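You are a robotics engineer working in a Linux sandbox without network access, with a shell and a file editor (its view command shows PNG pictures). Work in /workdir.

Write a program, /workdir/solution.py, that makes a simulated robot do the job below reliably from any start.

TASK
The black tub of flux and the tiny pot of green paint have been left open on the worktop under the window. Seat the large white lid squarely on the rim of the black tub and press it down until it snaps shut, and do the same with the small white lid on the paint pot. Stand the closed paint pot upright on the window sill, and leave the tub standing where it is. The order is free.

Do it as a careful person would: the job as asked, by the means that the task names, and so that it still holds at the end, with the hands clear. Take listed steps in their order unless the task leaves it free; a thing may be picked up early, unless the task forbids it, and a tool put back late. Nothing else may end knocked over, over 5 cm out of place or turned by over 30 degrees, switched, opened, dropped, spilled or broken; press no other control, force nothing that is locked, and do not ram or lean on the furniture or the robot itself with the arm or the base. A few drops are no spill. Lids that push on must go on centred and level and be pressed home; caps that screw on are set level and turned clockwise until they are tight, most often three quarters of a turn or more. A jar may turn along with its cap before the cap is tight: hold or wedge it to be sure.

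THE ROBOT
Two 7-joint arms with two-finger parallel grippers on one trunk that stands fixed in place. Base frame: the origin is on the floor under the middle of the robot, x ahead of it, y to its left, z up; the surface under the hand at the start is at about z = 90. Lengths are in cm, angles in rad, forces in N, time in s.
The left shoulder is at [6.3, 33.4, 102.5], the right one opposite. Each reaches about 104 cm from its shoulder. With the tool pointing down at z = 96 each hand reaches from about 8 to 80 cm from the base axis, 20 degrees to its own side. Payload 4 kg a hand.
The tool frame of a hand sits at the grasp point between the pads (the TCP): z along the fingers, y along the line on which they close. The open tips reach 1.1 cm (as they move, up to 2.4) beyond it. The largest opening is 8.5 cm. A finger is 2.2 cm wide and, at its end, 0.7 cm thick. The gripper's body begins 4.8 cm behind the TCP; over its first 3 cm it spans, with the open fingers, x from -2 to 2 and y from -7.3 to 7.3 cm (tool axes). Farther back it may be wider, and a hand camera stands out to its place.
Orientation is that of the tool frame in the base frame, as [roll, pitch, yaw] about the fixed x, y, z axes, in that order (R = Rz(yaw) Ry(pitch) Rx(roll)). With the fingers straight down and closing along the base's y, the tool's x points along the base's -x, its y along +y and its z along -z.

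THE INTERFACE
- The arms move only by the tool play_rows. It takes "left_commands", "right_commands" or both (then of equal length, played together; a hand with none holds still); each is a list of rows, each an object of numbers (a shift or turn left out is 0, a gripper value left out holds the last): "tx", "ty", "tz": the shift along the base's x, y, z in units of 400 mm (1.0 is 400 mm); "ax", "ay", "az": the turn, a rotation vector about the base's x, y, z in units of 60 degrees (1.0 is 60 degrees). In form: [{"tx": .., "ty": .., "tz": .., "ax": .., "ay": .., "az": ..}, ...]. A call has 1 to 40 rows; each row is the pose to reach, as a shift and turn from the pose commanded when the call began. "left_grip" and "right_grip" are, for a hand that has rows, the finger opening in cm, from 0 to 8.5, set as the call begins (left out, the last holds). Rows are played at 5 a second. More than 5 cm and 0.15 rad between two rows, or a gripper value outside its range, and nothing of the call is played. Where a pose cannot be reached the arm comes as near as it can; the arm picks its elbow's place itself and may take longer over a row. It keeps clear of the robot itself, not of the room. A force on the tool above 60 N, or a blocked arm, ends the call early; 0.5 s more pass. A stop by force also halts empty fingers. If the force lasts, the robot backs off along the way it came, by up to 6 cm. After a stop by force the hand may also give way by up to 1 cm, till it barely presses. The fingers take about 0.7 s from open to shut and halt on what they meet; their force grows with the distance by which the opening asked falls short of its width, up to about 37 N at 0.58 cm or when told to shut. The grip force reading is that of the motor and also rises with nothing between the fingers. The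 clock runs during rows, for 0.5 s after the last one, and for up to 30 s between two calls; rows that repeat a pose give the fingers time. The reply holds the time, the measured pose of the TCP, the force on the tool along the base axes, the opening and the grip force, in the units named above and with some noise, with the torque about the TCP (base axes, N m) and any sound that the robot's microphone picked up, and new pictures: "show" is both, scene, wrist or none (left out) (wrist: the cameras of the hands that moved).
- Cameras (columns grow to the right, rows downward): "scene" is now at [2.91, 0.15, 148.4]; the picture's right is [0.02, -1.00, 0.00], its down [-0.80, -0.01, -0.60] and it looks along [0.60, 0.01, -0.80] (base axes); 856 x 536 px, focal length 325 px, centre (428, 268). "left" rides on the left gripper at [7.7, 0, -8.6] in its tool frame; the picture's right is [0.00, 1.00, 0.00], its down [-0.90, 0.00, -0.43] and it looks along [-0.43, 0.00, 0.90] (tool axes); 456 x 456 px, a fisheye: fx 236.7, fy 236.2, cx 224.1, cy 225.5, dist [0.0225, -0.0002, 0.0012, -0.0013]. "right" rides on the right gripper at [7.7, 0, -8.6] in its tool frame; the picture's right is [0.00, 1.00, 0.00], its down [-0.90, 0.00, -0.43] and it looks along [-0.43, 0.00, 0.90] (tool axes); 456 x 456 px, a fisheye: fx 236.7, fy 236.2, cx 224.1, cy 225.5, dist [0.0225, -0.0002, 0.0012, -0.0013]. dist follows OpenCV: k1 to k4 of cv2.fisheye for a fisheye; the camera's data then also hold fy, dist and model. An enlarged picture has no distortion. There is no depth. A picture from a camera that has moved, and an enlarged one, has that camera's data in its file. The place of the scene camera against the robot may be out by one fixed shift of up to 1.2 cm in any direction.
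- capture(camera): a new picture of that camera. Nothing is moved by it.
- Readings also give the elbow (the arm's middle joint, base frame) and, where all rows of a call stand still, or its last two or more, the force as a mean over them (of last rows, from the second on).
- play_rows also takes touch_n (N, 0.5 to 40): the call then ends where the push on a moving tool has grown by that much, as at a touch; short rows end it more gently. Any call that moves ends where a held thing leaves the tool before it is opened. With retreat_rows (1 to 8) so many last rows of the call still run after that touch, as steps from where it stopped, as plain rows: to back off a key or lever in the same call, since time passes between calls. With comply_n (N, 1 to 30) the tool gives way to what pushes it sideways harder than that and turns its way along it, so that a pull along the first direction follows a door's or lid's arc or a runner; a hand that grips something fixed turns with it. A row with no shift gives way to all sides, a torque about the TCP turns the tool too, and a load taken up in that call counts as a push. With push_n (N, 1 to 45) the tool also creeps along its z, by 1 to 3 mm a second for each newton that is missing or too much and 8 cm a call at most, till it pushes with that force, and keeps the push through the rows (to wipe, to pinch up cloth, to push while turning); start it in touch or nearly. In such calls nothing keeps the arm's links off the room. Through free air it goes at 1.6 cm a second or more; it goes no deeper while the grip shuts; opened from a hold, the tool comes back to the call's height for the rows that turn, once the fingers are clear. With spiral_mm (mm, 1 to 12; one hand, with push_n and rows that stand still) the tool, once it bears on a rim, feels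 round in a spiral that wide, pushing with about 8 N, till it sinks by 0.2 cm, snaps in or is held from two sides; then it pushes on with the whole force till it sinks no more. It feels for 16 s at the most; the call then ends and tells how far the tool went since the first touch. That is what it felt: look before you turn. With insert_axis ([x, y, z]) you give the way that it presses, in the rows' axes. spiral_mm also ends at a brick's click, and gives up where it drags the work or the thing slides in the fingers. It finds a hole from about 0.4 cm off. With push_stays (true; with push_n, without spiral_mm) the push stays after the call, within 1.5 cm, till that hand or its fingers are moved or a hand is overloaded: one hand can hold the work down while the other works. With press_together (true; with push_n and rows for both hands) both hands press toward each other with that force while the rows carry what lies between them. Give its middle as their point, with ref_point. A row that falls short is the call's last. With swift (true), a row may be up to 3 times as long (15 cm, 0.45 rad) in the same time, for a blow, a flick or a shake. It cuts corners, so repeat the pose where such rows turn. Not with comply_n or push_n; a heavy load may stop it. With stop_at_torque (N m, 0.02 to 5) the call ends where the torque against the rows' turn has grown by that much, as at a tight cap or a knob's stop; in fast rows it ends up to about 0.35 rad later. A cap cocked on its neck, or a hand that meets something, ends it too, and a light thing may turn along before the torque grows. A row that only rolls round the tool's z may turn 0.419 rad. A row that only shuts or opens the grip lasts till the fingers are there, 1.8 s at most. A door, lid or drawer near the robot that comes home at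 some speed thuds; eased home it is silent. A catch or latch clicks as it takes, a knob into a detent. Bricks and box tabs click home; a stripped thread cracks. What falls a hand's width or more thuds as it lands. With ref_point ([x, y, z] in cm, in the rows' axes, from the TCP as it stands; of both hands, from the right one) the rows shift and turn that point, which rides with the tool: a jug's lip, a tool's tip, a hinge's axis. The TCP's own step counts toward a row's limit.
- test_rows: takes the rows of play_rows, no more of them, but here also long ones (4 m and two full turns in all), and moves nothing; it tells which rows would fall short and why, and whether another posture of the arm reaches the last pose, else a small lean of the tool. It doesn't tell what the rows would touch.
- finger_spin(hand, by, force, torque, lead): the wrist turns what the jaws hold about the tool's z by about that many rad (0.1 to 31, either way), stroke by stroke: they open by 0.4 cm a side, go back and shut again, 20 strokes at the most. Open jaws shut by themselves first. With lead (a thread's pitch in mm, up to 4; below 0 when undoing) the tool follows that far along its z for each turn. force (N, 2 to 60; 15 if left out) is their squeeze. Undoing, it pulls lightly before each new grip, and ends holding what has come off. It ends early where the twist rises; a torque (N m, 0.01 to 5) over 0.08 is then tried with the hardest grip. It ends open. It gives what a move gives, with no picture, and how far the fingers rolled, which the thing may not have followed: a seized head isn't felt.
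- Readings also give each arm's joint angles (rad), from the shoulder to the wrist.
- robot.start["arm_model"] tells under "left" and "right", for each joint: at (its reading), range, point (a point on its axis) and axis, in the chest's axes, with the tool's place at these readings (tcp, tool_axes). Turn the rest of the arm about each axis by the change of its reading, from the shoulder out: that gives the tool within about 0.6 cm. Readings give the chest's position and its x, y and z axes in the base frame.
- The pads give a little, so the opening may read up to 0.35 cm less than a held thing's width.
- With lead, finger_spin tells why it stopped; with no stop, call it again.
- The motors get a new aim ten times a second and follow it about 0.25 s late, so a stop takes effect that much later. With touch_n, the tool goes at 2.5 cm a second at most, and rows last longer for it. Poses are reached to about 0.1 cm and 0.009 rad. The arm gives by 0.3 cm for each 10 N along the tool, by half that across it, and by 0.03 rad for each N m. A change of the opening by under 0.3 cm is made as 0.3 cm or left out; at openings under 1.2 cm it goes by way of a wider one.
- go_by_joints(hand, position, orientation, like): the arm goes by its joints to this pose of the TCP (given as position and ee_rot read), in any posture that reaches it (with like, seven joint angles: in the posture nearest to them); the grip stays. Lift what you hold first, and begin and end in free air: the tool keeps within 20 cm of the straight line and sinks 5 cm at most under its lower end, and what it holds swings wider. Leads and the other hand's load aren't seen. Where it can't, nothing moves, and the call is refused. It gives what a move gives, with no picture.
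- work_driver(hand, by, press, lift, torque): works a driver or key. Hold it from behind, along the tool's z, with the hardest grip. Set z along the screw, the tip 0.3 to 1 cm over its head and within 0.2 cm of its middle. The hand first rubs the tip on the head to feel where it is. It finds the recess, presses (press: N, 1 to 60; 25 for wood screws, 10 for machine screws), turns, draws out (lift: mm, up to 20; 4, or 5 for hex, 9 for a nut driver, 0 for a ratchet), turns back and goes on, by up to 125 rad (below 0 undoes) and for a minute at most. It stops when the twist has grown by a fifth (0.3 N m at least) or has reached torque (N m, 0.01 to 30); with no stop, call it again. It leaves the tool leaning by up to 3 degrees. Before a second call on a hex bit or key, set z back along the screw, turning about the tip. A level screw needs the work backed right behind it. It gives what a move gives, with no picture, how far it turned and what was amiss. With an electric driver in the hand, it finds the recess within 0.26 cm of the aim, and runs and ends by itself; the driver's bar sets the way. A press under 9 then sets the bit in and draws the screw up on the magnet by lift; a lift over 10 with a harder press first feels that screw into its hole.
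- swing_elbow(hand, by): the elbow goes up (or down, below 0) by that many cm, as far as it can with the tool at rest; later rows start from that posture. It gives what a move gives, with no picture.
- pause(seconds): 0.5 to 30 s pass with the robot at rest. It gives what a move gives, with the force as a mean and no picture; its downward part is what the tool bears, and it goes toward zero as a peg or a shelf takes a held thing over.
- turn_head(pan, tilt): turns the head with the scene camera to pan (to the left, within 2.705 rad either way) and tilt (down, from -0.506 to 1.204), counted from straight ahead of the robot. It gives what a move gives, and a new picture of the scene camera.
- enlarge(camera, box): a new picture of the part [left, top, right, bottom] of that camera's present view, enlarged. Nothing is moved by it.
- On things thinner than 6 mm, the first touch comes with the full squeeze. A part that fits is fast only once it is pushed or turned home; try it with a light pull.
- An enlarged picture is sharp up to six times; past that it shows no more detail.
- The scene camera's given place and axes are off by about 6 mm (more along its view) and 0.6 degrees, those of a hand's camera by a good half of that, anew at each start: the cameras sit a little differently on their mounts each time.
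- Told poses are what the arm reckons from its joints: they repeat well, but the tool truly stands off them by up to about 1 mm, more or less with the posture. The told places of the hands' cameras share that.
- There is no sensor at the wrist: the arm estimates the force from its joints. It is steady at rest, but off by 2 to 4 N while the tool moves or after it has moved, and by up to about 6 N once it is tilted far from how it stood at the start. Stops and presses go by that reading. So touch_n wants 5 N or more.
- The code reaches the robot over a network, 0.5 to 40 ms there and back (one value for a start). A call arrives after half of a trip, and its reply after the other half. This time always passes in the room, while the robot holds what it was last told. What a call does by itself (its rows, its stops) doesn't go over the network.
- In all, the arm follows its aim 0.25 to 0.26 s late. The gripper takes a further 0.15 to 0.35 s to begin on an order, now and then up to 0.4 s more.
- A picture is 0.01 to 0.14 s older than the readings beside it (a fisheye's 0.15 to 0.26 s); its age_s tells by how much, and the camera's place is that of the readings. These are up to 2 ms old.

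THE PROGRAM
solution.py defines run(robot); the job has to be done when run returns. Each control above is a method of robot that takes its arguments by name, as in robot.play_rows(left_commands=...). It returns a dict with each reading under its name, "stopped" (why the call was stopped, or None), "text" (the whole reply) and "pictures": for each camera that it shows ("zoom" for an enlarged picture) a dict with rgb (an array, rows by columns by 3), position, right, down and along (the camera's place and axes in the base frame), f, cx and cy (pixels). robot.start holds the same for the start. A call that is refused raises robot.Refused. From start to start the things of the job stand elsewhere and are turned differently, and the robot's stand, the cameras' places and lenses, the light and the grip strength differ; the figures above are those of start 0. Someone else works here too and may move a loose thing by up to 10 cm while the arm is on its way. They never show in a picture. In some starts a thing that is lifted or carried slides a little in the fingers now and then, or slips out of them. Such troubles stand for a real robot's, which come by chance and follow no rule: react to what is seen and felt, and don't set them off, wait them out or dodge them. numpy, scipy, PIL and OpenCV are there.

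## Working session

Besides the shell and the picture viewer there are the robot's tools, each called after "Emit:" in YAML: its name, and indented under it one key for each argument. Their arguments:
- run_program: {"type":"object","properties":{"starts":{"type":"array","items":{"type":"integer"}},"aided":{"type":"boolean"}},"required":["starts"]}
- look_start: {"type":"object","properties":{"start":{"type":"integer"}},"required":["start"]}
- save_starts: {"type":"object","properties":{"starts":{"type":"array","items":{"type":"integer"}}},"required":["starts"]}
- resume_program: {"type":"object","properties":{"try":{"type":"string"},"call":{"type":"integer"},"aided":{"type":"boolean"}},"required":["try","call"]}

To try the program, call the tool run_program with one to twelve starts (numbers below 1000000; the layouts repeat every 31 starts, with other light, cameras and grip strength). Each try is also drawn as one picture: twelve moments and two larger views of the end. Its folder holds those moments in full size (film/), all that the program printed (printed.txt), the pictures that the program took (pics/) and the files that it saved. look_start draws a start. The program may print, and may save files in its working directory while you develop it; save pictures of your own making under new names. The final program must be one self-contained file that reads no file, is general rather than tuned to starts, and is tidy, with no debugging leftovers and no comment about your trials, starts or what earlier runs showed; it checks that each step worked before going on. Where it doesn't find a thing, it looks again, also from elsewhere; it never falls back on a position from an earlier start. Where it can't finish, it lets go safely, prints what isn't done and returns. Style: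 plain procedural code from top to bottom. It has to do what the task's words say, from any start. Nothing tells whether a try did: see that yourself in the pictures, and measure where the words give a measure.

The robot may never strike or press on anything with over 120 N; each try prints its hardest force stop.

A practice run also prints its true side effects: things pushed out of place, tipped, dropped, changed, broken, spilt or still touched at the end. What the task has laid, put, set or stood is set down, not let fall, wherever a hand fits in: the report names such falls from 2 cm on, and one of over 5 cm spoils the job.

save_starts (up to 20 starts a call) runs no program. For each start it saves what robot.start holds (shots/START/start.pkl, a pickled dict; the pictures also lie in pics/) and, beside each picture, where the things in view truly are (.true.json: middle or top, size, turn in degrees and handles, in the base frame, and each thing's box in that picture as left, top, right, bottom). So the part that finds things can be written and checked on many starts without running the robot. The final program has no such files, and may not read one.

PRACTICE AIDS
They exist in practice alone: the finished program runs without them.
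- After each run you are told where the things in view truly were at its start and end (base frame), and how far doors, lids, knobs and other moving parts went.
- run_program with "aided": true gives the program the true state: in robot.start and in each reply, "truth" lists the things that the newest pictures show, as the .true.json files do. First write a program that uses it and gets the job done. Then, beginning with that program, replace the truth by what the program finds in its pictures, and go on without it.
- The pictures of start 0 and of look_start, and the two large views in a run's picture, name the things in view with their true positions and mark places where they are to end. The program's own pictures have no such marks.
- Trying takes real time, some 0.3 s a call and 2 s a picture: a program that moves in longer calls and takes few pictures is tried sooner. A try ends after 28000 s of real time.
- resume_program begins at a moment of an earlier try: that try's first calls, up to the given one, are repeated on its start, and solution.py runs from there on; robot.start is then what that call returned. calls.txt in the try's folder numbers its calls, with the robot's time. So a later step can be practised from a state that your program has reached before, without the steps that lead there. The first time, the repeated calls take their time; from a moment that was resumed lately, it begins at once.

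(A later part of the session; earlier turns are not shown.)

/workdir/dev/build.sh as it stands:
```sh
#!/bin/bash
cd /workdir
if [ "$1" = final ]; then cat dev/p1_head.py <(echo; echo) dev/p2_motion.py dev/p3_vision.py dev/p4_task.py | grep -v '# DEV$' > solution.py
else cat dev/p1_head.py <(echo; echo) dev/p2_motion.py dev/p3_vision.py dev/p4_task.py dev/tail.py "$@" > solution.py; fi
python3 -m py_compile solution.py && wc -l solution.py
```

```bash
cd /workdir; python3 dev/stats.py '033_*' | grep "^033" | cut -c1-330; grep -h "NUDGE" runs/033_*/notes.txt | cut -c1-120
```

```text
033_start229 hop0.69 | hop0.36 | s:r t5.0 h96.03 F0 NOSNAP | hop0.32 | s:r t5.0 h95.6 F16 | pinch(0,10,40) | seat [-0.4  0.   0.8] tilt 6 | UNFOLD | l:l t25.0 h101.9 F0 NOSNAP | l:l t27.0 h101.57 F28
033_start230 hop0.79 | hop0.79 | hop0.76 | hop0.77 | hop0.78 | hop0.77 | hop0.74 | hop0.75 | hop0.78 | hop0.75 | hop0.74 | hop-0.03 | s:r t6.0 h95.58 F22 | pinch(0,0,45) | seat [-0.5  0.1  0.8] tilt 6 | UNFOLD | l:r t31.0 h101.96 F0 NOSNAP | l:r t32.0 h101.59 F32
033_start231 hop0.86 | hop0.82 | hop0.86 | hop0.84 | hop0.83 | hop0.82 | hop0.85 | hop0.8 | hop0.83 | hop0.81 | hop0.81 | hop0.76 | hop0.76 | hop0.76 | s:r t25.0 h96.16 F0 NOSNAP | hop0.23 | s:r t26.0 h95.69 F19 | pinch(0,10,25) | seat [-0.3  0.1  0.8] tilt 6 | l:l t25.0 h101.95 F0 NOSNAP | l:l t26.0 h101.57 F22
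033_start232 SLIP[64] | hop0.85 | hop0.85 | hop0.83 | hop0.06 | s:r t16.0 h95.55 F22 | pinch(0,20,40) | seat [0.2 0.5 0.8] tilt 6 | UNFOLD | l:l t25.0 h101.91 F0 NOSNAP | l:l t25.0 h101.97 F0 NOSNAP | l:l t27.0 h101.61 F28
033_start234 hop0.77 | hop0.77 | hop0.77 | hop0.76 | hop0.78 | hop-0.04 | s:r t5.0 h95.6 F22 | pinch(0,-10,40) | seat [-0.5  0.3  0.8] tilt 6 | UNFOLD | l:l t5.0 h101.95 F0 NOSNAP | l:l t5.0 h101.86 F0 NOSNAP | l:l t5.0 h101.86 F0 NOSNAP | l:l t6.0 h101.52 F32
033_start235 SLIP[66] | hop0.75 | hop0.73 | hop0.76 | hop0.73 | hop0.72 | hop0.73 | hop0.74 | hop0.72 | hop0.75 | hop0.73 | hop0.72 | hop0.75 | hop0.73 | hop0.72 | s:r t10.0 h96.02 F0 NOSNAP | hop0.37 | s:r t11.0 h95.53 F19 | pinch(0,10,20) | seat [0.  0.  0.4] tilt 0 | l:l t6.0 h101.62 F25
033_start236 hop0.8 | hop0.79 | hop0.8 | hop0.78 | hop0.77 | hop0.76 | hop0.35 | s:r t5.0 h95.49 F13 | pinch(0,0,25) | seat [-0.1 -0.6  1. ] tilt 4 | l:r t20.0 h101.84 F0 NOSNAP | l:r t21.0 h101.48 F25
033_start237 hop0.83 | hop0.84 | hop0.01 | s:r t5.0 h95.58 F19 | pinch(0,0,30) | REACH | UNFOLD | pinch(0,0,30) | seat [ 0.7 -0.3  0.8] tilt 7 | l:l t15.0 h102.01 F0 NOSNAP | l:l t16.0 h101.6 F25
[255] NUDGE before tub [-0.4 -0.1  0.7] tilt 5 jar [ 76.6  12.2 101.2] 0 believed [-0.27  0.17  0.7 ]
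[272] NUDGE after tub [0.2 0.  0.4] tilt 0 jar [ 76.6  12.1 101.2] 0
[278] NUDGE before tub [-0.5  0.1  0.8] tilt 6 jar [ 79.8 -11.8 101.2] 0 believed [-0.56  0.16  0.76]
[290] NUDGE after tub [0.1 0.  0.4] tilt 0 jar [ 79.9 -11.8 101.2] 0
[295] NUDGE before tub [-0.5  0.1  0.8] tilt 6 jar [ 73.8   1.8 101.2] 0 believed [-0.45  0.16  0.75]
[313] NUDGE after tub [ 0.  -0.1  0.4] tilt 0 jar [ 74.    1.8 101.2] 0
[257] NUDGE before tub [-0.1  0.3  0.7] tilt 5 jar [ 76.2  16.5 101.2] 0 believed [-0.03  0.33  0.71]
[274] NUDGE after tub [-0.1 -0.6  0.8] tilt 6 jar [ 76.2  16.5 101.2] 0
[301] NUDGE before tub [-0.1 -0.6  0.8] tilt 6 jar [ 76.2  16.5 101.2] 0 believed [-0.14 -0.26  0.77]
[318] NUDGE after tub [0.2 0.1 0.4] tilt 0 jar [ 76.2  16.6 101.2] 0
[247] NUDGE before tub [-0.4  0.3  0.8] tilt 6 jar [ 53.2   5.8 101.2] 0 believed [-0.48  0.12  0.75]
[266] NUDGE after tub [ 0.4 -0.2  0.8] tilt 6 jar [ 53.2   5.8 101.2] 0
[291] NUDGE before tub [ 0.4 -0.2  0.8] tilt 6 jar [ 53.2   5.8 101.2] 0 believed [ 0.11 -0.33  0.66]
[311] NUDGE after tub [0.3 0.  0.8] tilt 6 jar [ 53.2   5.8 101.2] 0
[334] NUDGE before tub [0.3 0.  0.8] tilt 4 jar [ 53.2   5.8 101.2] 0 believed [ 0.06 -0.09  0.66]
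[352] NUDGE after tub [0.  0.  0.4] tilt 0 jar [ 53.2   5.8 101.2] 0
[230] NUDGE before tub [-0.2 -0.5  0.8] tilt 6 jar [ 70.7  -6.8 101.2] 0 believed [-0.27  0.2   0.64]
[242] NUDGE after tub [ 0.2 -0.2  0.4] tilt 0 jar [ 70.8  -6.9 101.2] 0
[269] NUDGE before tub [ 0.4 -0.1  0.8] tilt 6 jar [ 70.    8.9 101.2] 0 believed [ 0.03 -0.07  0.81]
[289] NUDGE after tub [0.  0.1 0.4] tilt 0 jar [ 70.    8.9 101.2] 0
```

```bash
cd /workdir; sed -i 's/^NUDGES = 3/NUDGES = 4/' dev/p1_head.py; dev/build.sh final; awk 'length>120{print FILENAME": "FNR": "length}' solution.py; grep -n "note(\|DEV\|truth\|open(\|pickle" solution.py; cp solution.py dev/final_v1.py; ls runs | tail -2
```

```text
1105 solution.py
033_start236
033_start237
```

Emit:
run_program:
  starts: [310,311,312,313,314,315,316,317,318,319,320,321]

```text
start 310: the program ran to its end; ended at 225 s after 152 calls; force stops 0; side effects: none; picture: runs/034_start310/film.png
truly, at the start (base frame, cm): flux tub middle [41.7, -14.1, 95.6], turned 125.0 degrees; paint tester pot middle [66.9, -28.5, 92.6], turned 8.0 degrees; garden window sill top [83.0, -7.5, 99.6], turned -90.0 degrees; flux tub lid middle [46.0, 15.0, 90.6], turned -90.0 degrees; paint tester pot lid middle [46.0, -32.0, 90.6], turned -90.0 degrees
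truly, at the end (base frame, cm): flux tub middle [41.5, -14.1, 95.6], turned 126.0 degrees; paint tester pot middle [81.8, -28.0, 102.2], turned 7.0 degrees; garden window sill top [83.0, -7.5, 99.6], turned -90.0 degrees; mug middle [34.4, 56.7, 94.5], turned 110.0 degrees; flux tub lid middle [41.5, -14.1, 100.9], turned -90.0 degrees; masking tape middle [82.8, -46.0, 101.9], turned -90.0 degrees; crumpled rag middle [84.1, 41.8, 117.4]; wipes box middle [82.8, 39.0, 107.1], turned -90.0 degrees; paint tester pot lid middle [81.8, -28.0, 104.5], turned -87.0 degrees
Done: close the paint pot
Done: stand the pot on the sill
Done: close the flux tub

start 311: the program ran to its end; ended at 220 s after 151 calls; force stops 0; side effects: none; picture: runs/034_start311/film.png
truly, at the start (base frame, cm): flux tub middle [61.6, -4.4, 95.6], turned 144.0 degrees; paint tester pot middle [75.7, -6.8, 92.6], turned 106.0 degrees; garden window sill top [88.0, -7.5, 99.6], turned -90.0 degrees; paint tester pot lid middle [51.0, -32.0, 90.6], turned -90.0 degrees; flux tub lid middle [51.0, 15.0, 90.6], turned -90.0 degrees
truly, at the end (base frame, cm): flux tub middle [61.4, -4.3, 95.6], turned 144.0 degrees; paint tester pot middle [87.0, -13.1, 102.2], turned 60.0 degrees; garden window sill top [88.0, -7.5, 99.6], turned -90.0 degrees; mug middle [39.4, 56.7, 94.5], turned 110.0 degrees; masking tape middle [87.8, -46.0, 101.9], turned -90.0 degrees; crumpled rag middle [89.1, 41.8, 117.4]; wipes box middle [87.8, 39.0, 107.1], turned -90.0 degrees; flux tub lid middle [61.4, -4.3, 100.9], turned -90.0 degrees
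Done: close the paint pot
Done: stand the pot on the sill
Done: close the flux tub

start 312: the program ran to its end; ended at 227 s after 154 calls; force stops 0; side effects: none; picture: runs/034_start312/film.png
truly, at the start (base frame, cm): flux tub middle [64.0, 11.6, 95.6], turned -128.0 degrees; paint tester pot middle [55.6, -11.9, 92.6], turned 164.0 degrees; garden window sill top [83.0, -2.5, 99.6], turned -90.0 degrees; mug middle [34.4, 61.7, 94.5], turned 110.0 degrees; paint tester pot lid middle [46.0, -27.0, 90.6], turned -90.0 degrees
truly, at the end (base frame, cm): flux tub middle [63.7, 11.5, 95.6], turned -129.0 degrees; paint tester pot middle [81.9, -21.1, 102.2], turned 149.0 degrees; garden window sill top [83.0, -2.5, 99.6], turned -90.0 degrees; mug middle [34.4, 61.7, 94.5], turned 110.0 degrees; wipes box middle [82.8, 44.0, 107.1], turned -90.0 degrees; crumpled rag middle [84.1, 46.8, 117.4]; masking tape middle [82.8, -41.0, 101.9], turned -90.0 degrees; paint tester pot lid middle [81.9, -21.1, 104.5], turned -92.0 degrees
Done: close the paint pot
Done: stand the pot on the sill
Done: close the flux tub

start 313: the program ran to its end; ended at 223 s after 152 calls; force stops 0; side effects: none; picture: runs/034_start313/film.png
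truly, at the start (base frame, cm): flux tub middle [68.6, 8.3, 95.6], turned 20.0 degrees; paint tester pot middle [72.2, -19.0, 92.6], turned -4.0 degrees; garden window sill top [88.0, -7.5, 99.6], turned -90.0 degrees; paint tester pot lid middle [51.0, -32.0, 90.6], turned -90.0 degrees; flux tub lid middle [51.0, 15.0, 90.6], turned -90.0 degrees
truly, at the end (base frame, cm): flux tub middle [68.4, 8.3, 95.6], turned 20.0 degrees; paint tester pot middle [86.7, -23.1, 102.2], turned -9.0 degrees; garden window sill top [88.0, -7.5, 99.6], turned -90.0 degrees; mug middle [39.4, 56.7, 94.5], turned 110.0 degrees; masking tape middle [87.8, -46.0, 101.9], turned -90.0 degrees; crumpled rag middle [89.1, 41.8, 117.4]; wipes box middle [87.8, 39.0, 107.1], turned -90.0 degrees
Done: close the paint pot
Done: stand the pot on the sill
Done: close the flux tub

start 314: the program ran to its end; ended at 237 s after 155 calls; force stops 0; side effects: none; picture: runs/034_start314/film.png
truly, at the start (base frame, cm): flux tub middle [73.5, 0.4, 95.6], turned -7.0 degrees; paint tester pot middle [48.2, -5.9, 92.6], turned -24.0 degrees; garden window sill top [88.0, -2.5, 99.6], turned -90.0 degrees; flux tub lid middle [51.0, 20.0, 90.6], turned -90.0 degrees; paint tester pot lid middle [51.0, -27.0, 90.6], turned -90.0 degrees
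truly, at the end (base frame, cm): flux tub middle [73.1, 0.5, 95.6], turned -6.0 degrees; paint tester pot middle [86.9, -19.1, 102.2], turned -47.0 degrees; garden window sill top [88.0, -2.5, 99.6], turned -90.0 degrees; mug middle [39.4, 61.7, 94.5], turned 110.0 degrees; wipes box middle [87.8, 44.0, 107.1], turned -90.0 degrees; crumpled rag middle [89.1, 46.8, 117.4]; masking tape middle [87.8, -41.0, 101.9], turned -90.0 degrees
Done: close the paint pot
Done: stand the pot on the sill
Done: close the flux tub

start 315: the program ran to its end; ended at 237 s after 155 calls; force stops 0; side effects: none; picture: runs/034_start315/film.png
truly, at the start (base frame, cm): flux tub middle [70.2, 7.6, 95.6], turned 47.0 degrees; paint tester pot middle [47.8, 0.5, 92.6], turned -33.0 degrees; garden window sill top [88.0, -2.5, 99.6], turned -90.0 degrees; paint tester pot lid middle [51.0, -27.0, 90.6], turned -90.0 degrees; flux tub lid middle [51.0, 20.0, 90.6], turned -90.0 degrees
truly, at the end (base frame, cm): flux tub middle [70.0, 7.6, 95.6], turned 46.0 degrees; paint tester pot middle [86.7, -17.1, 102.2], turned -61.0 degrees; garden window sill top [88.0, -2.5, 99.6], turned -90.0 degrees; mug middle [39.4, 61.7, 94.5], turned 110.0 degrees; wipes box middle [87.8, 44.0, 107.1], turned -90.0 degrees; crumpled rag middle [89.1, 46.8, 117.4]; masking tape middle [87.8, -41.0, 101.9], turned -90.0 degrees
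Done: close the paint pot
Done: stand the pot on the sill
Done: close the flux tub

start 316: the program ran to its end; ended at 240 s after 157 calls; force stops 0; side effects: none; picture: runs/034_start316/film.png
truly, at the start (base frame, cm): flux tub middle [66.2, -17.8, 95.6], turned 21.0 degrees; paint tester pot middle [56.4, -42.7, 92.6], turned 72.0 degrees; garden window sill top [83.0, -7.5, 99.6], turned -90.0 degrees; flux tub lid middle [46.0, 15.0, 90.6], turned -90.0 degrees; paint tester pot lid middle [46.0, -32.0, 90.6], turned -90.0 degrees; stubby screwdriver middle [79.5, 13.0, 101.2], turned -85.0 degrees
truly, at the end (base frame, cm): flux tub middle [66.0, -17.7, 95.6], turned 22.0 degrees; paint tester pot middle [81.7, -5.2, 102.2], turned 103.0 degrees; garden window sill top [83.0, -7.5, 99.6], turned -90.0 degrees; mug middle [34.4, 56.7, 94.5], turned 110.0 degrees; flux tub lid middle [66.0, -17.7, 100.9], turned -90.0 degrees; masking tape middle [82.8, -46.0, 101.9], turned -90.0 degrees; crumpled rag middle [84.1, 41.8, 117.4]; wipes box middle [82.8, 39.0, 107.1], turned -90.0 degrees
Done: close the paint pot
Done: stand the pot on the sill
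Done: close the flux tub

start 317: the program ran to its end; ended at 230 s after 152 calls; force stops 0; side effects: none; picture: runs/034_start317/film.png
truly, at the start (base frame, cm): flux tub middle [65.6, 16.6, 95.6], turned 95.0 degrees; paint tester pot middle [43.6, -1.6, 92.6], turned 179.0 degrees; garden window sill top [83.0, -2.5, 99.6], turned -90.0 degrees; paint tester pot lid middle [46.0, -27.0, 90.6], turned -90.0 degrees; flux tub lid middle [46.0, 20.0, 90.6], turned -90.0 degrees
truly, at the end (base frame, cm): flux tub middle [65.4, 16.4, 95.6], turned 95.0 degrees; paint tester pot middle [81.6, -18.0, 102.2], turned 150.0 degrees; garden window sill top [83.0, -2.5, 99.6], turned -90.0 degrees; mug middle [34.4, 61.7, 94.5], turned 110.0 degrees; wipes box middle [82.8, 44.0, 107.1], turned -90.0 degrees; crumpled rag middle [84.1, 46.8, 117.4]; masking tape middle [82.8, -41.0, 101.9], turned -90.0 degrees; flux tub lid middle [65.4, 16.4, 100.9], turned -92.0 degrees
Done: close the paint pot
Done: stand the pot on the sill
Done: close the flux tub

start 318: the program ran to its end; ended at 232 s after 153 calls; force stops 0; side effects: none; picture: runs/034_start318/film.png
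truly, at the start (base frame, cm): flux tub middle [78.5, 16.2, 95.6], turned 66.0 degrees; paint tester pot middle [76.6, -2.6, 92.6], turned 93.0 degrees; garden window sill top [93.0, -2.5, 99.6], turned -90.0 degrees; flux tub lid middle [56.0, 20.0, 90.6], turned -90.0 degrees; paint tester pot lid middle [56.0, -27.0, 90.6], turned -90.0 degrees
truly, at the end (base frame, cm): flux tub middle [78.3, 16.3, 95.6], turned 66.0 degrees; paint tester pot middle [91.8, -11.1, 102.2], turned 84.0 degrees; garden window sill top [93.0, -2.5, 99.6], turned -90.0 degrees; mug middle [44.4, 61.7, 94.5], turned 110.0 degrees
Done: close the paint pot
Done: stand the pot on the sill
Done: close the flux tub

start 319: the program ran to its end; ended at 218 s after 146 calls; force stops 0; side effects: none; picture: runs/034_start319/film.png
truly, at the start (base frame, cm): flux tub middle [44.8, 7.9, 95.6], turned 19.0 degrees; paint tester pot middle [63.9, -7.3, 92.6], turned -9.0 degrees; garden window sill top [88.0, 2.5, 99.6], turned -90.0 degrees; flux tub lid middle [51.0, 25.0, 90.6], turned -90.0 degrees; paint tester pot lid middle [51.0, -22.0, 90.6], turned -90.0 degrees
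truly, at the end (base frame, cm): flux tub middle [44.5, 7.8, 95.6], turned 19.0 degrees; paint tester pot middle [86.6, -16.0, 102.2], turned -21.0 degrees; garden window sill top [88.0, 2.5, 99.6], turned -90.0 degrees; mug middle [39.4, 66.7, 94.5], turned 110.0 degrees; wipes box middle [87.8, 49.0, 107.1], turned -90.0 degrees; crumpled rag middle [89.1, 51.8, 117.4]; masking tape middle [87.8, -36.0, 101.9], turned -90.0 degrees
Done: close the paint pot
Done: stand the pot on the sill
Done: close the flux tub

start 320: the program ran to its end; ended at 211 s after 150 calls; force stops 0; side effects: none; picture: runs/034_start320/film.png
truly, at the start (base frame, cm): flux tub middle [58.6, -3.5, 95.6], turned -43.0 degrees; paint tester pot middle [69.1, -22.9, 92.6], turned 23.0 degrees; garden window sill top [88.0, -2.5, 99.6], turned -90.0 degrees; flux tub lid middle [51.0, 20.0, 90.6], turned -90.0 degrees; paint tester pot lid middle [51.0, -27.0, 90.6], turned -90.0 degrees
truly, at the end (base frame, cm): flux tub middle [58.3, -3.4, 95.6], turned -43.0 degrees; paint tester pot middle [86.9, -21.1, 102.2], turned 22.0 degrees; garden window sill top [88.0, -2.5, 99.6], turned -90.0 degrees; mug middle [39.4, 61.7, 94.5], turned 110.0 degrees; wipes box middle [87.8, 44.0, 107.1], turned -90.0 degrees; crumpled rag middle [89.1, 46.8, 117.4]; masking tape middle [87.8, -41.0, 101.9], turned -90.0 degrees; flux tub lid middle [58.3, -3.4, 100.9], turned -90.0 degrees
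Done: close the paint pot
Done: stand the pot on the sill
Done: close the flux tub

start 321: the program ran to its end; ended at 233 s after 150 calls; force stops 0; side effects: none; picture: runs/034_start321/film.png
truly, at the start (base frame, cm): flux tub middle [44.3, -10.1, 95.6], turned 91.0 degrees; paint tester pot middle [44.6, -23.0, 92.6], turned -94.0 degrees; garden window sill top [93.0, -2.5, 99.6], turned -90.0 degrees; flux tub lid middle [56.0, 20.0, 90.6], turned -90.0 degrees; paint tester pot lid middle [56.0, -27.0, 90.6], turned -90.0 degrees
truly, at the end (base frame, cm): flux tub middle [44.2, -10.2, 95.6], turned 91.0 degrees; paint tester pot middle [91.6, -21.9, 102.2], turned -142.0 degrees; garden window sill top [93.0, -2.5, 99.6], turned -90.0 degrees; mug middle [44.4, 61.7, 94.5], turned 110.0 degrees; flux tub lid middle [44.2, -10.2, 100.9], turned -90.0 degrees
Done: close the paint pot
Done: stand the pot on the sill
Done: close the flux tub
```

```bash
cd /workdir; ls runs/034_start316 runs/034_start316/film | head -40; ls runs/034_start316/pics | tail -8; grep -c snap runs/034_*/calls.txt | tr '\n' ' '; tail -3 runs/034_start316/calls.txt | cut -c1-200
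```

```text
runs/034_start316:
calls.txt
film
film.png
pics
printed.txt
solution.py

runs/034_start316/film:
00_0s.png
01_15s.png
02_35s.png
03_54s.png
04_73s.png
05_91s.png
06_103s.png
07_122s.png
08_144s.png
09_174s.png
10_208s.png
11_240s.png
155_zoom.json
155_zoom.png
171_right.json
171_right.png
172_zoom.json
172_zoom.png
177_zoom.json
177_zoom.png
runs/034_start310/calls.txt:0 runs/034_start311/calls.txt:0 runs/034_start312/calls.txt:0 runs/034_start313/calls.txt:0 runs/034_start314/calls.txt:0 runs/034_start315/calls.txt:0 runs/034_start316/calls.txt:0 runs/034_start317/calls.txt:0 runs/034_start318/calls.txt:0 runs/034_start319/calls.txt:0 runs/034_start320/calls.txt:0 runs/034_start321/calls.txt:0 155 236.5 s play_rows
156 237.4 s play_rows
157 240.2 s play_rows
```

View /workdir/runs/034_start316/film.png

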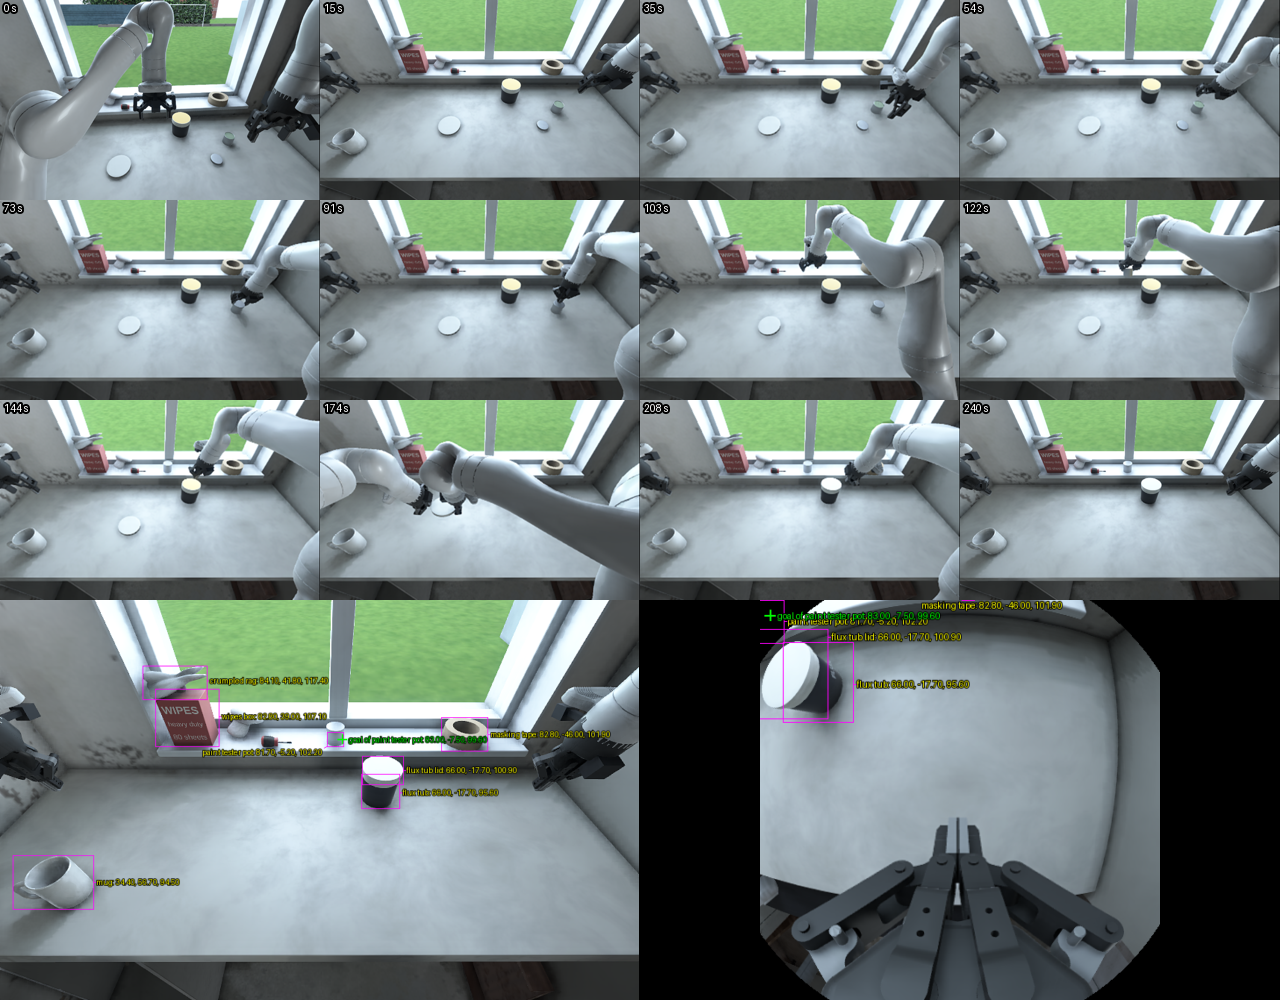

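```bash
cd /workdir; python3 - <<'EOF'
import json,glob
f=sorted(glob.glob('shots/*/pics/*scene*.true.json'))[0]
d=json.load(open(f)); L=d if isinstance(d,list) else d.get('things',d)
for t in (L if isinstance(L,list) else L.items()):
    s=json.dumps(t)
    if 'goal' in s or 'sill' in s: print(s[:500])
EOF
cat > dev/ends.py <<'EOF'
import sys,glob,cv2,numpy as np
ims=[]
for d in sorted(glob.glob('runs/'+sys.argv[1])):
    im=cv2.imread(sorted(glob.glob(d+'/film/*.png'))[-1]); h,w=im.shape[:2]
    im=cv2.resize(im[int(.24*h):int(.68*h),int(.30*w):int(.72*w)],(480,315),interpolation=cv2.INTER_CUBIC)
    cv2.putText(im,d.split('start')[1],(4,22),0,0.8,(0,0,255),2); ims.append(im)
while len(ims)%3: ims.append(ims[0]*0)
cv2.imwrite('/tmp/ends.png',np.vstack([np.hstack(ims[i:i+3]) for i in range(0,len(ims),3)]))
EOF
python3 dev/ends.py '034_*'
```

```text
{"name": "garden window sill", "top": [83.0, -7.5, 99.6], "size": [110.0, 12.0], "yaw": -90.0}
```

View /tmp/ends.png

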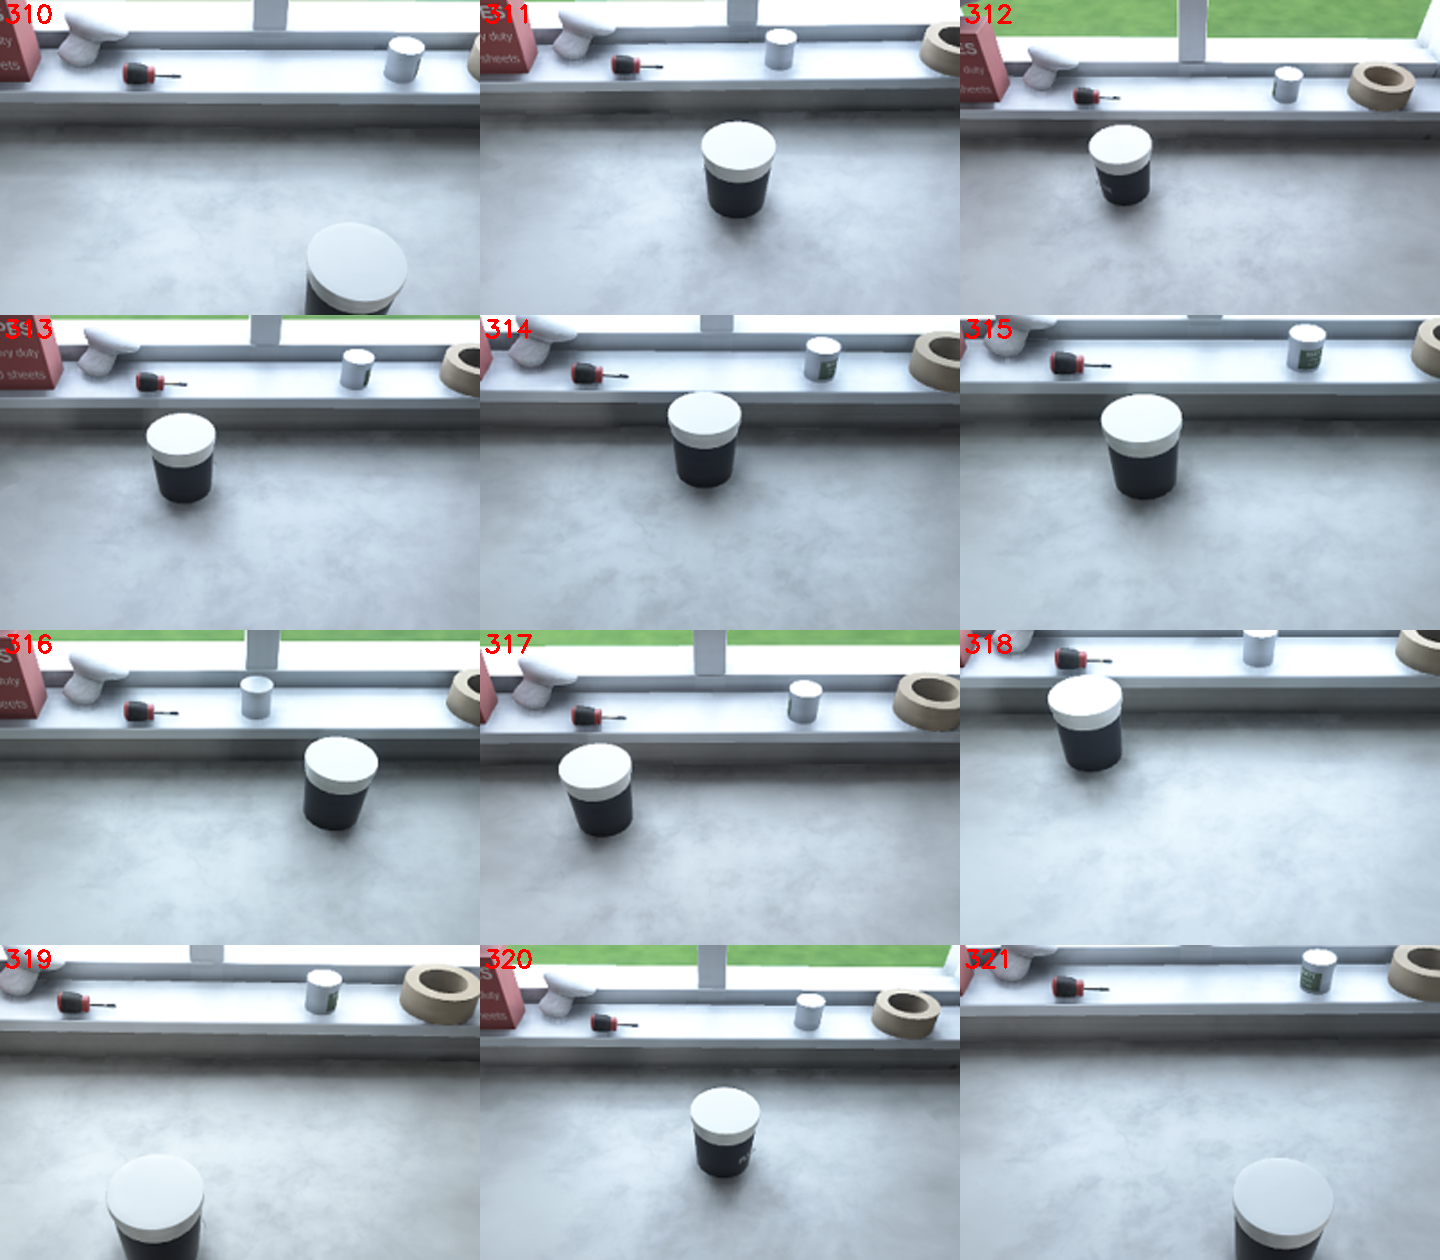

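Emit:
run_program:
  starts: [322,323,324,325,326,327,328,329,330,331]

```text
start 322: the program ran to its end; ended at 275 s after 180 calls; force stops 0; side effects: none; picture: runs/035_start322/film.png
truly, at the start (base frame, cm): flux tub middle [76.7, 12.1, 95.6], turned 73.0 degrees; paint tester pot middle [50.2, -1.9, 92.6], turned -113.0 degrees; garden window sill top [93.0, -2.5, 99.6], turned -90.0 degrees; paint tester pot lid middle [56.0, -27.0, 90.6], turned -90.0 degrees; flux tub lid middle [56.0, 20.0, 90.6], turned -90.0 degrees
truly, at the end (base frame, cm): flux tub middle [76.5, 12.0, 95.6], turned 74.0 degrees; paint tester pot middle [91.9, -18.0, 102.2], turned -139.0 degrees; garden window sill top [93.0, -2.5, 99.6], turned -90.0 degrees; mug middle [44.4, 61.7, 94.5], turned 110.0 degrees
Trying again: the small lid is not in the fingers as it was taken.
Done: close the paint pot
Done: stand the pot on the sill
Done: close the flux tub

start 323: the program ran to its end; ended at 225 s after 157 calls; force stops 0; side effects: none; picture: runs/035_start323/film.png
truly, at the start (base frame, cm): flux tub middle [80.0, -11.8, 95.6], turned -102.0 degrees; paint tester pot middle [67.6, -22.8, 92.6], turned 3.0 degrees; garden window sill top [93.0, -7.5, 99.6], turned -90.0 degrees; flux tub lid middle [56.0, 15.0, 90.6], turned -90.0 degrees; paint tester pot lid middle [56.0, -32.0, 90.6], turned -90.0 degrees
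truly, at the end (base frame, cm): flux tub middle [79.8, -11.8, 95.6], turned -102.0 degrees; paint tester pot middle [91.8, -27.0, 102.2], turned -3.0 degrees; garden window sill top [93.0, -7.5, 99.6], turned -90.0 degrees; mug middle [44.4, 56.7, 94.5], turned 110.0 degrees
Done: close the paint pot
Done: stand the pot on the sill
Done: close the flux tub

start 324: the program ran to its end; ended at 225 s after 150 calls; force stops 0; side effects: none; picture: runs/035_start324/film.png
truly, at the start (base frame, cm): flux tub middle [73.9, 1.7, 95.6], turned 28.0 degrees; paint tester pot middle [80.9, -17.6, 92.6], turned -2.0 degrees; garden window sill top [93.0, -2.5, 99.6], turned -90.0 degrees; paint tester pot lid middle [56.0, -27.0, 90.6], turned -90.0 degrees; flux tub lid middle [56.0, 20.0, 90.6], turned -90.0 degrees
truly, at the end (base frame, cm): flux tub middle [73.8, 1.5, 95.6], turned 29.0 degrees; paint tester pot middle [91.8, -20.8, 102.2], turned -7.0 degrees; garden window sill top [93.0, -2.5, 99.6], turned -90.0 degrees; mug middle [44.4, 61.7, 94.5], turned 110.0 degrees
Done: close the paint pot
Done: stand the pot on the sill
Done: close the flux tub

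start 325: the program ran to its end; ended at 258 s after 179 calls; force stops 0; side effects: none; picture: runs/035_start325/film.png
truly, at the start (base frame, cm): flux tub middle [76.3, 16.4, 95.6], turned 1.0 degrees; paint tester pot middle [70.9, -7.5, 92.6], turned 45.0 degrees; garden window sill top [93.0, -2.5, 99.6], turned -90.0 degrees; paint tester pot lid middle [56.0, -27.0, 90.6], turned -90.0 degrees; flux tub lid middle [56.0, 20.0, 90.6], turned -90.0 degrees
truly, at the end (base frame, cm): flux tub middle [76.6, 16.6, 95.6], turned 0.0 degrees; paint tester pot middle [91.7, -16.0, 102.2], turned 34.0 degrees; garden window sill top [93.0, -2.5, 99.6], turned -90.0 degrees; mug middle [44.4, 61.7, 94.5], turned 110.0 degrees
Trying again: the right hand was stopped: stopped in row 8 (right hand): the held thing left the tool; the commanded pose is now the measured one.
Done: close the paint pot
Done: stand the pot on the sill
Done: close the flux tub

start 326: the program ran to its end; ended at 222 s after 152 calls; force stops 0; side effects: none; picture: runs/035_start326/film.png
truly, at the start (base frame, cm): flux tub middle [80.4, -2.1, 95.6], turned -55.0 degrees; paint tester pot middle [61.4, -21.8, 92.6], turned -26.0 degrees; garden window sill top [93.0, -7.5, 99.6], turned -90.0 degrees; flux tub lid middle [56.0, 15.0, 90.6], turned -90.0 degrees; paint tester pot lid middle [56.0, -32.0, 90.6], turned -90.0 degrees
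truly, at the end (base frame, cm): flux tub middle [80.0, -2.3, 95.6], turned -58.0 degrees; paint tester pot middle [91.8, -26.8, 102.2], turned -33.0 degrees; garden window sill top [93.0, -7.5, 99.6], turned -90.0 degrees; mug middle [44.4, 56.7, 94.5], turned 110.0 degrees
Done: close the paint pot
Done: stand the pot on the sill
Done: close the flux tub

start 327: the program ran to its end; ended at 270 s after 181 calls; force stops 0; side effects: none; picture: runs/035_start327/film.png
truly, at the start (base frame, cm): flux tub middle [53.4, 5.9, 95.6], turned -2.0 degrees; paint tester pot middle [65.8, -13.4, 92.6], turned -164.0 degrees; garden window sill top [88.0, -2.5, 99.6], turned -90.0 degrees; paint tester pot lid middle [51.0, -27.0, 90.6], turned -90.0 degrees; flux tub lid middle [51.0, 20.0, 90.6], turned -90.0 degrees
truly, at the end (base frame, cm): flux tub middle [53.2, 5.9, 95.6], turned -2.0 degrees; paint tester pot middle [86.8, -20.0, 102.2], turned -174.0 degrees; garden window sill top [88.0, -2.5, 99.6], turned -90.0 degrees; mug middle [39.4, 61.7, 94.5], turned 110.0 degrees; wipes box middle [87.8, 44.0, 107.1], turned -90.0 degrees; crumpled rag middle [89.1, 46.8, 117.4]; masking tape middle [87.8, -41.0, 101.9], turned -90.0 degrees
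Trying again: the right hand was stopped: stopped in row 3 (right hand): the held thing left the tool; the commanded pose is now the measured one.
Done: close the paint pot
Done: stand the pot on the sill
Done: close the flux tub

start 328: the program ran to its end; ended at 218 s after 149 calls; force stops 0; side effects: none; picture: runs/035_start328/film.png
truly, at the start (base frame, cm): flux tub middle [63.7, 10.3, 95.6], turned 15.0 degrees; paint tester pot middle [70.8, -17.4, 92.6], turned 66.0 degrees; garden window sill top [83.0, -2.5, 99.6], turned -90.0 degrees; mug middle [34.4, 61.7, 94.5], turned 110.0 degrees; paint tester pot lid middle [46.0, -27.0, 90.6], turned -90.0 degrees; flux tub lid middle [46.0, 20.0, 90.6], turned -90.0 degrees
truly, at the end (base frame, cm): flux tub middle [63.6, 10.3, 95.6], turned 14.0 degrees; paint tester pot middle [81.8, -20.9, 102.2], turned 61.0 degrees; garden window sill top [83.0, -2.5, 99.6], turned -90.0 degrees; mug middle [34.4, 61.7, 94.5], turned 110.0 degrees; wipes box middle [82.8, 44.0, 107.1], turned -90.0 degrees; crumpled rag middle [84.1, 46.8, 117.4]; masking tape middle [82.8, -41.0, 101.9], turned -90.0 degrees; paint tester pot lid middle [81.8, -20.9, 104.5], turned -90.0 degrees
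Done: close the paint pot
Done: stand the pot on the sill
Done: close the flux tub

start 329: the program ran to its end; ended at 226 s after 156 calls; force stops 0; side effects: none; picture: runs/035_start329/film.png
truly, at the start (base frame, cm): flux tub middle [70.9, -7.2, 95.6], turned -118.0 degrees; paint tester pot middle [48.9, -14.4, 92.6], turned 44.0 degrees; garden window sill top [88.0, -2.5, 99.6], turned -90.0 degrees; paint tester pot lid middle [51.0, -27.0, 90.6], turned -90.0 degrees; flux tub lid middle [51.0, 20.0, 90.6], turned -90.0 degrees
truly, at the end (base frame, cm): flux tub middle [70.6, -7.2, 95.6], turned -118.0 degrees; paint tester pot middle [86.7, -22.0, 102.2], turned 28.0 degrees; garden window sill top [88.0, -2.5, 99.6], turned -90.0 degrees; mug middle [39.4, 61.7, 94.5], turned 110.0 degrees; wipes box middle [87.8, 44.0, 107.1], turned -90.0 degrees; crumpled rag middle [89.1, 46.8, 117.4]; masking tape middle [87.8, -41.0, 101.9], turned -90.0 degrees
Done: close the paint pot
Done: stand the pot on the sill
Done: close the flux tub

start 330: the program ran to its end; ended at 271 s after 170 calls; force stops 0; side effects: none; picture: runs/035_start330/film.png
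truly, at the start (base frame, cm): flux tub middle [70.2, 9.0, 95.6], turned -177.0 degrees; paint tester pot middle [47.6, -10.4, 92.6], turned -62.0 degrees; garden window sill top [93.0, -7.5, 99.6], turned -90.0 degrees; mug middle [44.4, 56.7, 94.5], turned 110.0 degrees; store door lever middle [16.2, 86.8, 105.0], turned to -0.0 degrees (shut 0.0, open 40.0); paint tester pot lid middle [56.0, -32.0, 90.6], turned -90.0 degrees
truly, at the end (base frame, cm): flux tub middle [70.0, 8.9, 95.6], turned -178.0 degrees; paint tester pot middle [91.7, -22.1, 102.2], turned -74.0 degrees; garden window sill top [93.0, -7.5, 99.6], turned -90.0 degrees; mug middle [44.4, 56.7, 94.5], turned 110.0 degrees
truly, parts that move: store door lever turns from 0 (shut) to 40 (open) degrees: -0 at the start, -0 to -0 on the way, -0 at the end
Trying again: the right hand did not get to where it was sent.
Done: close the paint pot
Done: stand the pot on the sill
Done: close the flux tub

start 331: the program ran to its end; ended at 218 s after 145 calls; force stops 0; side effects: none; picture: runs/035_start331/film.png
truly, at the start (base frame, cm): flux tub middle [49.2, 4.4, 95.6], turned 97.0 degrees; paint tester pot middle [57.5, -22.9, 92.6], turned -127.0 degrees; garden window sill top [83.0, -2.5, 99.6], turned -90.0 degrees; paint tester pot lid middle [46.0, -27.0, 90.6], turned -90.0 degrees; flux tub lid middle [46.0, 20.0, 90.6], turned -90.0 degrees
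truly, at the end (base frame, cm): flux tub middle [49.0, 4.4, 95.6], turned 97.0 degrees; paint tester pot middle [81.7, -22.1, 102.2], turned -131.0 degrees; garden window sill top [83.0, -2.5, 99.6], turned -90.0 degrees; mug middle [34.4, 61.7, 94.5], turned 110.0 degrees; wipes box middle [82.8, 44.0, 107.1], turned -90.0 degrees; crumpled rag middle [84.1, 46.8, 117.4]; masking tape middle [82.8, -41.0, 101.9], turned -90.0 degrees; paint tester pot lid middle [81.7, -22.1, 104.5], turned -92.0 degrees
Done: close the paint pot
Done: stand the pot on the sill
Done: close the flux tub
```

Emit:
run_program:
  starts: [332,333,334,335,336,337,338,339,340]

```text
start 332: the program ran to its end; ended at 223 s after 150 calls; force stops 0; side effects: none; picture: runs/036_start332/film.png
truly, at the start (base frame, cm): flux tub middle [56.4, 4.2, 95.6], turned -175.0 degrees; paint tester pot middle [53.9, -12.4, 92.6], turned -98.0 degrees; garden window sill top [88.0, -2.5, 99.6], turned -90.0 degrees; paint tester pot lid middle [51.0, -27.0, 90.6], turned -90.0 degrees; flux tub lid middle [51.0, 20.0, 90.6], turned -90.0 degrees
truly, at the end (base frame, cm): flux tub middle [56.3, 4.2, 95.6], turned -176.0 degrees; paint tester pot middle [86.9, -22.0, 102.2], turned -114.0 degrees; garden window sill top [88.0, -2.5, 99.6], turned -90.0 degrees; mug middle [39.4, 61.7, 94.5], turned 110.0 degrees; wipes box middle [87.8, 44.0, 107.1], turned -90.0 degrees; crumpled rag middle [89.1, 46.8, 117.4]; masking tape middle [87.8, -41.0, 101.9], turned -90.0 degrees
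Done: close the paint pot
Done: stand the pot on the sill
Done: close the flux tub

start 333: the program ran to its end; ended at 223 s after 154 calls; force stops 0; side effects: none; picture: runs/036_start333/film.png
truly, at the start (base frame, cm): flux tub middle [72.2, 8.6, 95.6], turned 141.0 degrees; paint tester pot middle [72.4, -11.4, 92.6], turned -139.0 degrees; garden window sill top [88.0, -2.5, 99.6], turned -90.0 degrees; flux tub lid middle [51.0, 20.0, 90.6], turned -90.0 degrees; paint tester pot lid middle [51.0, -27.0, 90.6], turned -90.0 degrees
truly, at the end (base frame, cm): flux tub middle [72.1, 8.7, 95.6], turned 141.0 degrees; paint tester pot middle [86.8, -16.0, 102.2], turned -146.0 degrees; garden window sill top [88.0, -2.5, 99.6], turned -90.0 degrees; mug middle [39.4, 61.7, 94.5], turned 110.0 degrees; wipes box middle [87.8, 44.0, 107.1], turned -90.0 degrees; crumpled rag middle [89.1, 46.8, 117.4]; masking tape middle [87.8, -41.0, 101.9], turned -90.0 degrees
Done: close the paint pot
Done: stand the pot on the sill
Done: close the flux tub

start 334: the program ran to its end; ended at 235 s after 152 calls; force stops 0; side effects: none; picture: runs/036_start334/film.png
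truly, at the start (base frame, cm): flux tub middle [57.5, -0.5, 95.6], turned -80.0 degrees; paint tester pot middle [37.6, -20.4, 92.6], turned 78.0 degrees; garden window sill top [83.0, -7.5, 99.6], turned -90.0 degrees; flux tub lid middle [46.0, 15.0, 90.6], turned -90.0 degrees; paint tester pot lid middle [46.0, -32.0, 90.6], turned -90.0 degrees
truly, at the end (base frame, cm): flux tub middle [57.1, -0.5, 95.6], turned -79.0 degrees; paint tester pot middle [81.7, -26.0, 102.2], turned 101.0 degrees; garden window sill top [83.0, -7.5, 99.6], turned -90.0 degrees; mug middle [34.4, 56.7, 94.5], turned 110.0 degrees; masking tape middle [82.8, -46.0, 101.9], turned -90.0 degrees; crumpled rag middle [84.1, 41.8, 117.4]; wipes box middle [82.8, 39.0, 107.1], turned -90.0 degrees; paint tester pot lid middle [81.7, -26.0, 104.5], turned -46.0 degrees
Done: close the paint pot
Done: stand the pot on the sill
Done: close the flux tub

start 335: the program ran to its end; ended at 241 s after 162 calls; force stops 0; side effects: none; picture: runs/036_start335/film.png
truly, at the start (base frame, cm): flux tub middle [74.3, 8.6, 95.6], turned 72.0 degrees; paint tester pot middle [59.2, -4.2, 92.6], turned 65.0 degrees; garden window sill top [88.0, -2.5, 99.6], turned -90.0 degrees; flux tub lid middle [51.0, 20.0, 90.6], turned -90.0 degrees; paint tester pot lid middle [51.0, -27.0, 90.6], turned -90.0 degrees
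truly, at the end (base frame, cm): flux tub middle [73.9, 8.7, 95.6], turned 73.0 degrees; paint tester pot middle [86.7, -16.2, 102.2], turned 48.0 degrees; garden window sill top [88.0, -2.5, 99.6], turned -90.0 degrees; mug middle [39.4, 61.7, 94.5], turned 110.0 degrees; wipes box middle [87.8, 44.0, 107.1], turned -90.0 degrees; crumpled rag middle [89.1, 46.8, 117.4]; masking tape middle [87.8, -41.0, 101.9], turned -90.0 degrees
Done: close the paint pot
Done: stand the pot on the sill
Done: close the flux tub

start 336: the program ran to its end; ended at 236 s after 161 calls; force stops 0; side effects: none; picture: runs/036_start336/film.png
truly, at the start (base frame, cm): flux tub middle [80.7, -6.2, 95.6], turned -52.0 degrees; paint tester pot middle [75.3, -26.4, 92.6], turned -70.0 degrees; garden window sill top [93.0, 2.5, 99.6], turned -90.0 degrees; paint tester pot lid middle [56.0, -22.0, 90.6], turned -90.0 degrees; flux tub lid middle [56.0, 25.0, 90.6], turned -90.0 degrees
truly, at the end (base frame, cm): flux tub middle [80.6, -6.2, 95.6], turned -52.0 degrees; paint tester pot middle [91.6, -21.8, 102.2], turned -68.0 degrees; garden window sill top [93.0, 2.5, 99.6], turned -90.0 degrees; mug middle [44.4, 66.7, 94.5], turned 110.0 degrees
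Done: close the paint pot
Done: stand the pot on the sill
Done: close the flux tub

start 337: the program ran to its end; ended at 230 s after 154 calls; force stops 0; side effects: none; picture: runs/036_start337/film.png
truly, at the start (base frame, cm): flux tub middle [68.6, 9.6, 95.6], turned -93.0 degrees; paint tester pot middle [61.9, -8.7, 92.6], turned -102.0 degrees; garden window sill top [93.0, -7.5, 99.6], turned -90.0 degrees; flux tub lid middle [56.0, 15.0, 90.6], turned -90.0 degrees; paint tester pot lid middle [56.0, -32.0, 90.6], turned -90.0 degrees
truly, at the end (base frame, cm): flux tub middle [68.4, 9.6, 95.6], turned -93.0 degrees; paint tester pot middle [91.5, -19.0, 102.2], turned -117.0 degrees; garden window sill top [93.0, -7.5, 99.6], turned -90.0 degrees; mug middle [44.4, 56.7, 94.5], turned 110.0 degrees
Done: close the paint pot
Done: stand the pot on the sill
Done: close the flux tub

start 338: the program ran to its end; ended at 223 s after 155 calls; force stops 0; side effects: none; picture: runs/036_start338/film.png
truly, at the start (base frame, cm): flux tub middle [54.3, -13.2, 95.6], turned 0.0 degrees; paint tester pot middle [75.3, -27.4, 92.6], turned 126.0 degrees; garden window sill top [93.0, -7.5, 99.6], turned -90.0 degrees; flux tub lid middle [56.0, 15.0, 90.6], turned -90.0 degrees; paint tester pot lid middle [56.0, -32.0, 90.6], turned -90.0 degrees
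truly, at the end (base frame, cm): flux tub middle [54.2, -13.1, 95.6], turned 0.0 degrees; paint tester pot middle [91.9, -29.1, 102.2], turned 124.0 degrees; garden window sill top [93.0, -7.5, 99.6], turned -90.0 degrees; mug middle [44.4, 56.7, 94.5], turned 110.0 degrees; flux tub lid middle [54.2, -13.1, 100.9], turned -91.0 degrees
Done: close the paint pot
Done: stand the pot on the sill
Done: close the flux tub

start 339: the program ran to its end; ended at 235 s after 157 calls; force stops 0; side effects: none; picture: runs/036_start339/film.png
truly, at the start (base frame, cm): flux tub middle [69.7, 0.8, 95.6], turned 146.0 degrees; paint tester pot middle [56.2, -18.6, 92.6], turned -29.0 degrees; garden window sill top [88.0, -2.5, 99.6], turned -90.0 degrees; paint tester pot lid middle [51.0, -27.0, 90.6], turned -90.0 degrees; flux tub lid middle [51.0, 20.0, 90.6], turned -90.0 degrees
truly, at the end (base frame, cm): flux tub middle [69.4, 0.8, 95.6], turned 146.0 degrees; paint tester pot middle [86.6, -21.1, 102.2], turned -37.0 degrees; garden window sill top [88.0, -2.5, 99.6], turned -90.0 degrees; mug middle [39.4, 61.7, 94.5], turned 110.0 degrees; wipes box middle [87.8, 44.0, 107.1], turned -90.0 degrees; crumpled rag middle [89.1, 46.8, 117.4]; masking tape middle [87.8, -41.0, 101.9], turned -90.0 degrees
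Done: close the paint pot
Done: stand the pot on the sill
Done: close the flux tub

start 340: the program ran to its end; ended at 230 s after 153 calls; force stops 0; side effects: none; picture: runs/036_start340/film.png
truly, at the start (base frame, cm): flux tub middle [60.1, 15.7, 95.6], turned -9.0 degrees; paint tester pot middle [60.1, -13.7, 92.6], turned -57.0 degrees; garden window sill top [83.0, -2.5, 99.6], turned -90.0 degrees; mug middle [34.4, 61.7, 94.5], turned 110.0 degrees; paint tester pot lid middle [46.0, -27.0, 90.6], turned -90.0 degrees
truly, at the end (base frame, cm): flux tub middle [59.9, 15.6, 95.6], turned -11.0 degrees; paint tester pot middle [81.9, -20.9, 102.2], turned -68.0 degrees; garden window sill top [83.0, -2.5, 99.6], turned -90.0 degrees; mug middle [34.4, 61.7, 94.5], turned 110.0 degrees; wipes box middle [82.8, 44.0, 107.1], turned -90.0 degrees; crumpled rag middle [84.1, 46.8, 117.4]; masking tape middle [82.8, -41.0, 101.9], turned -90.0 degrees; flux tub lid middle [59.9, 15.6, 100.9], turned -91.0 degrees; paint tester pot lid middle [81.9, -20.9, 104.5], turned -90.0 degrees
Done: close the paint pot
Done: stand the pot on the sill
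Done: close the flux tub
```

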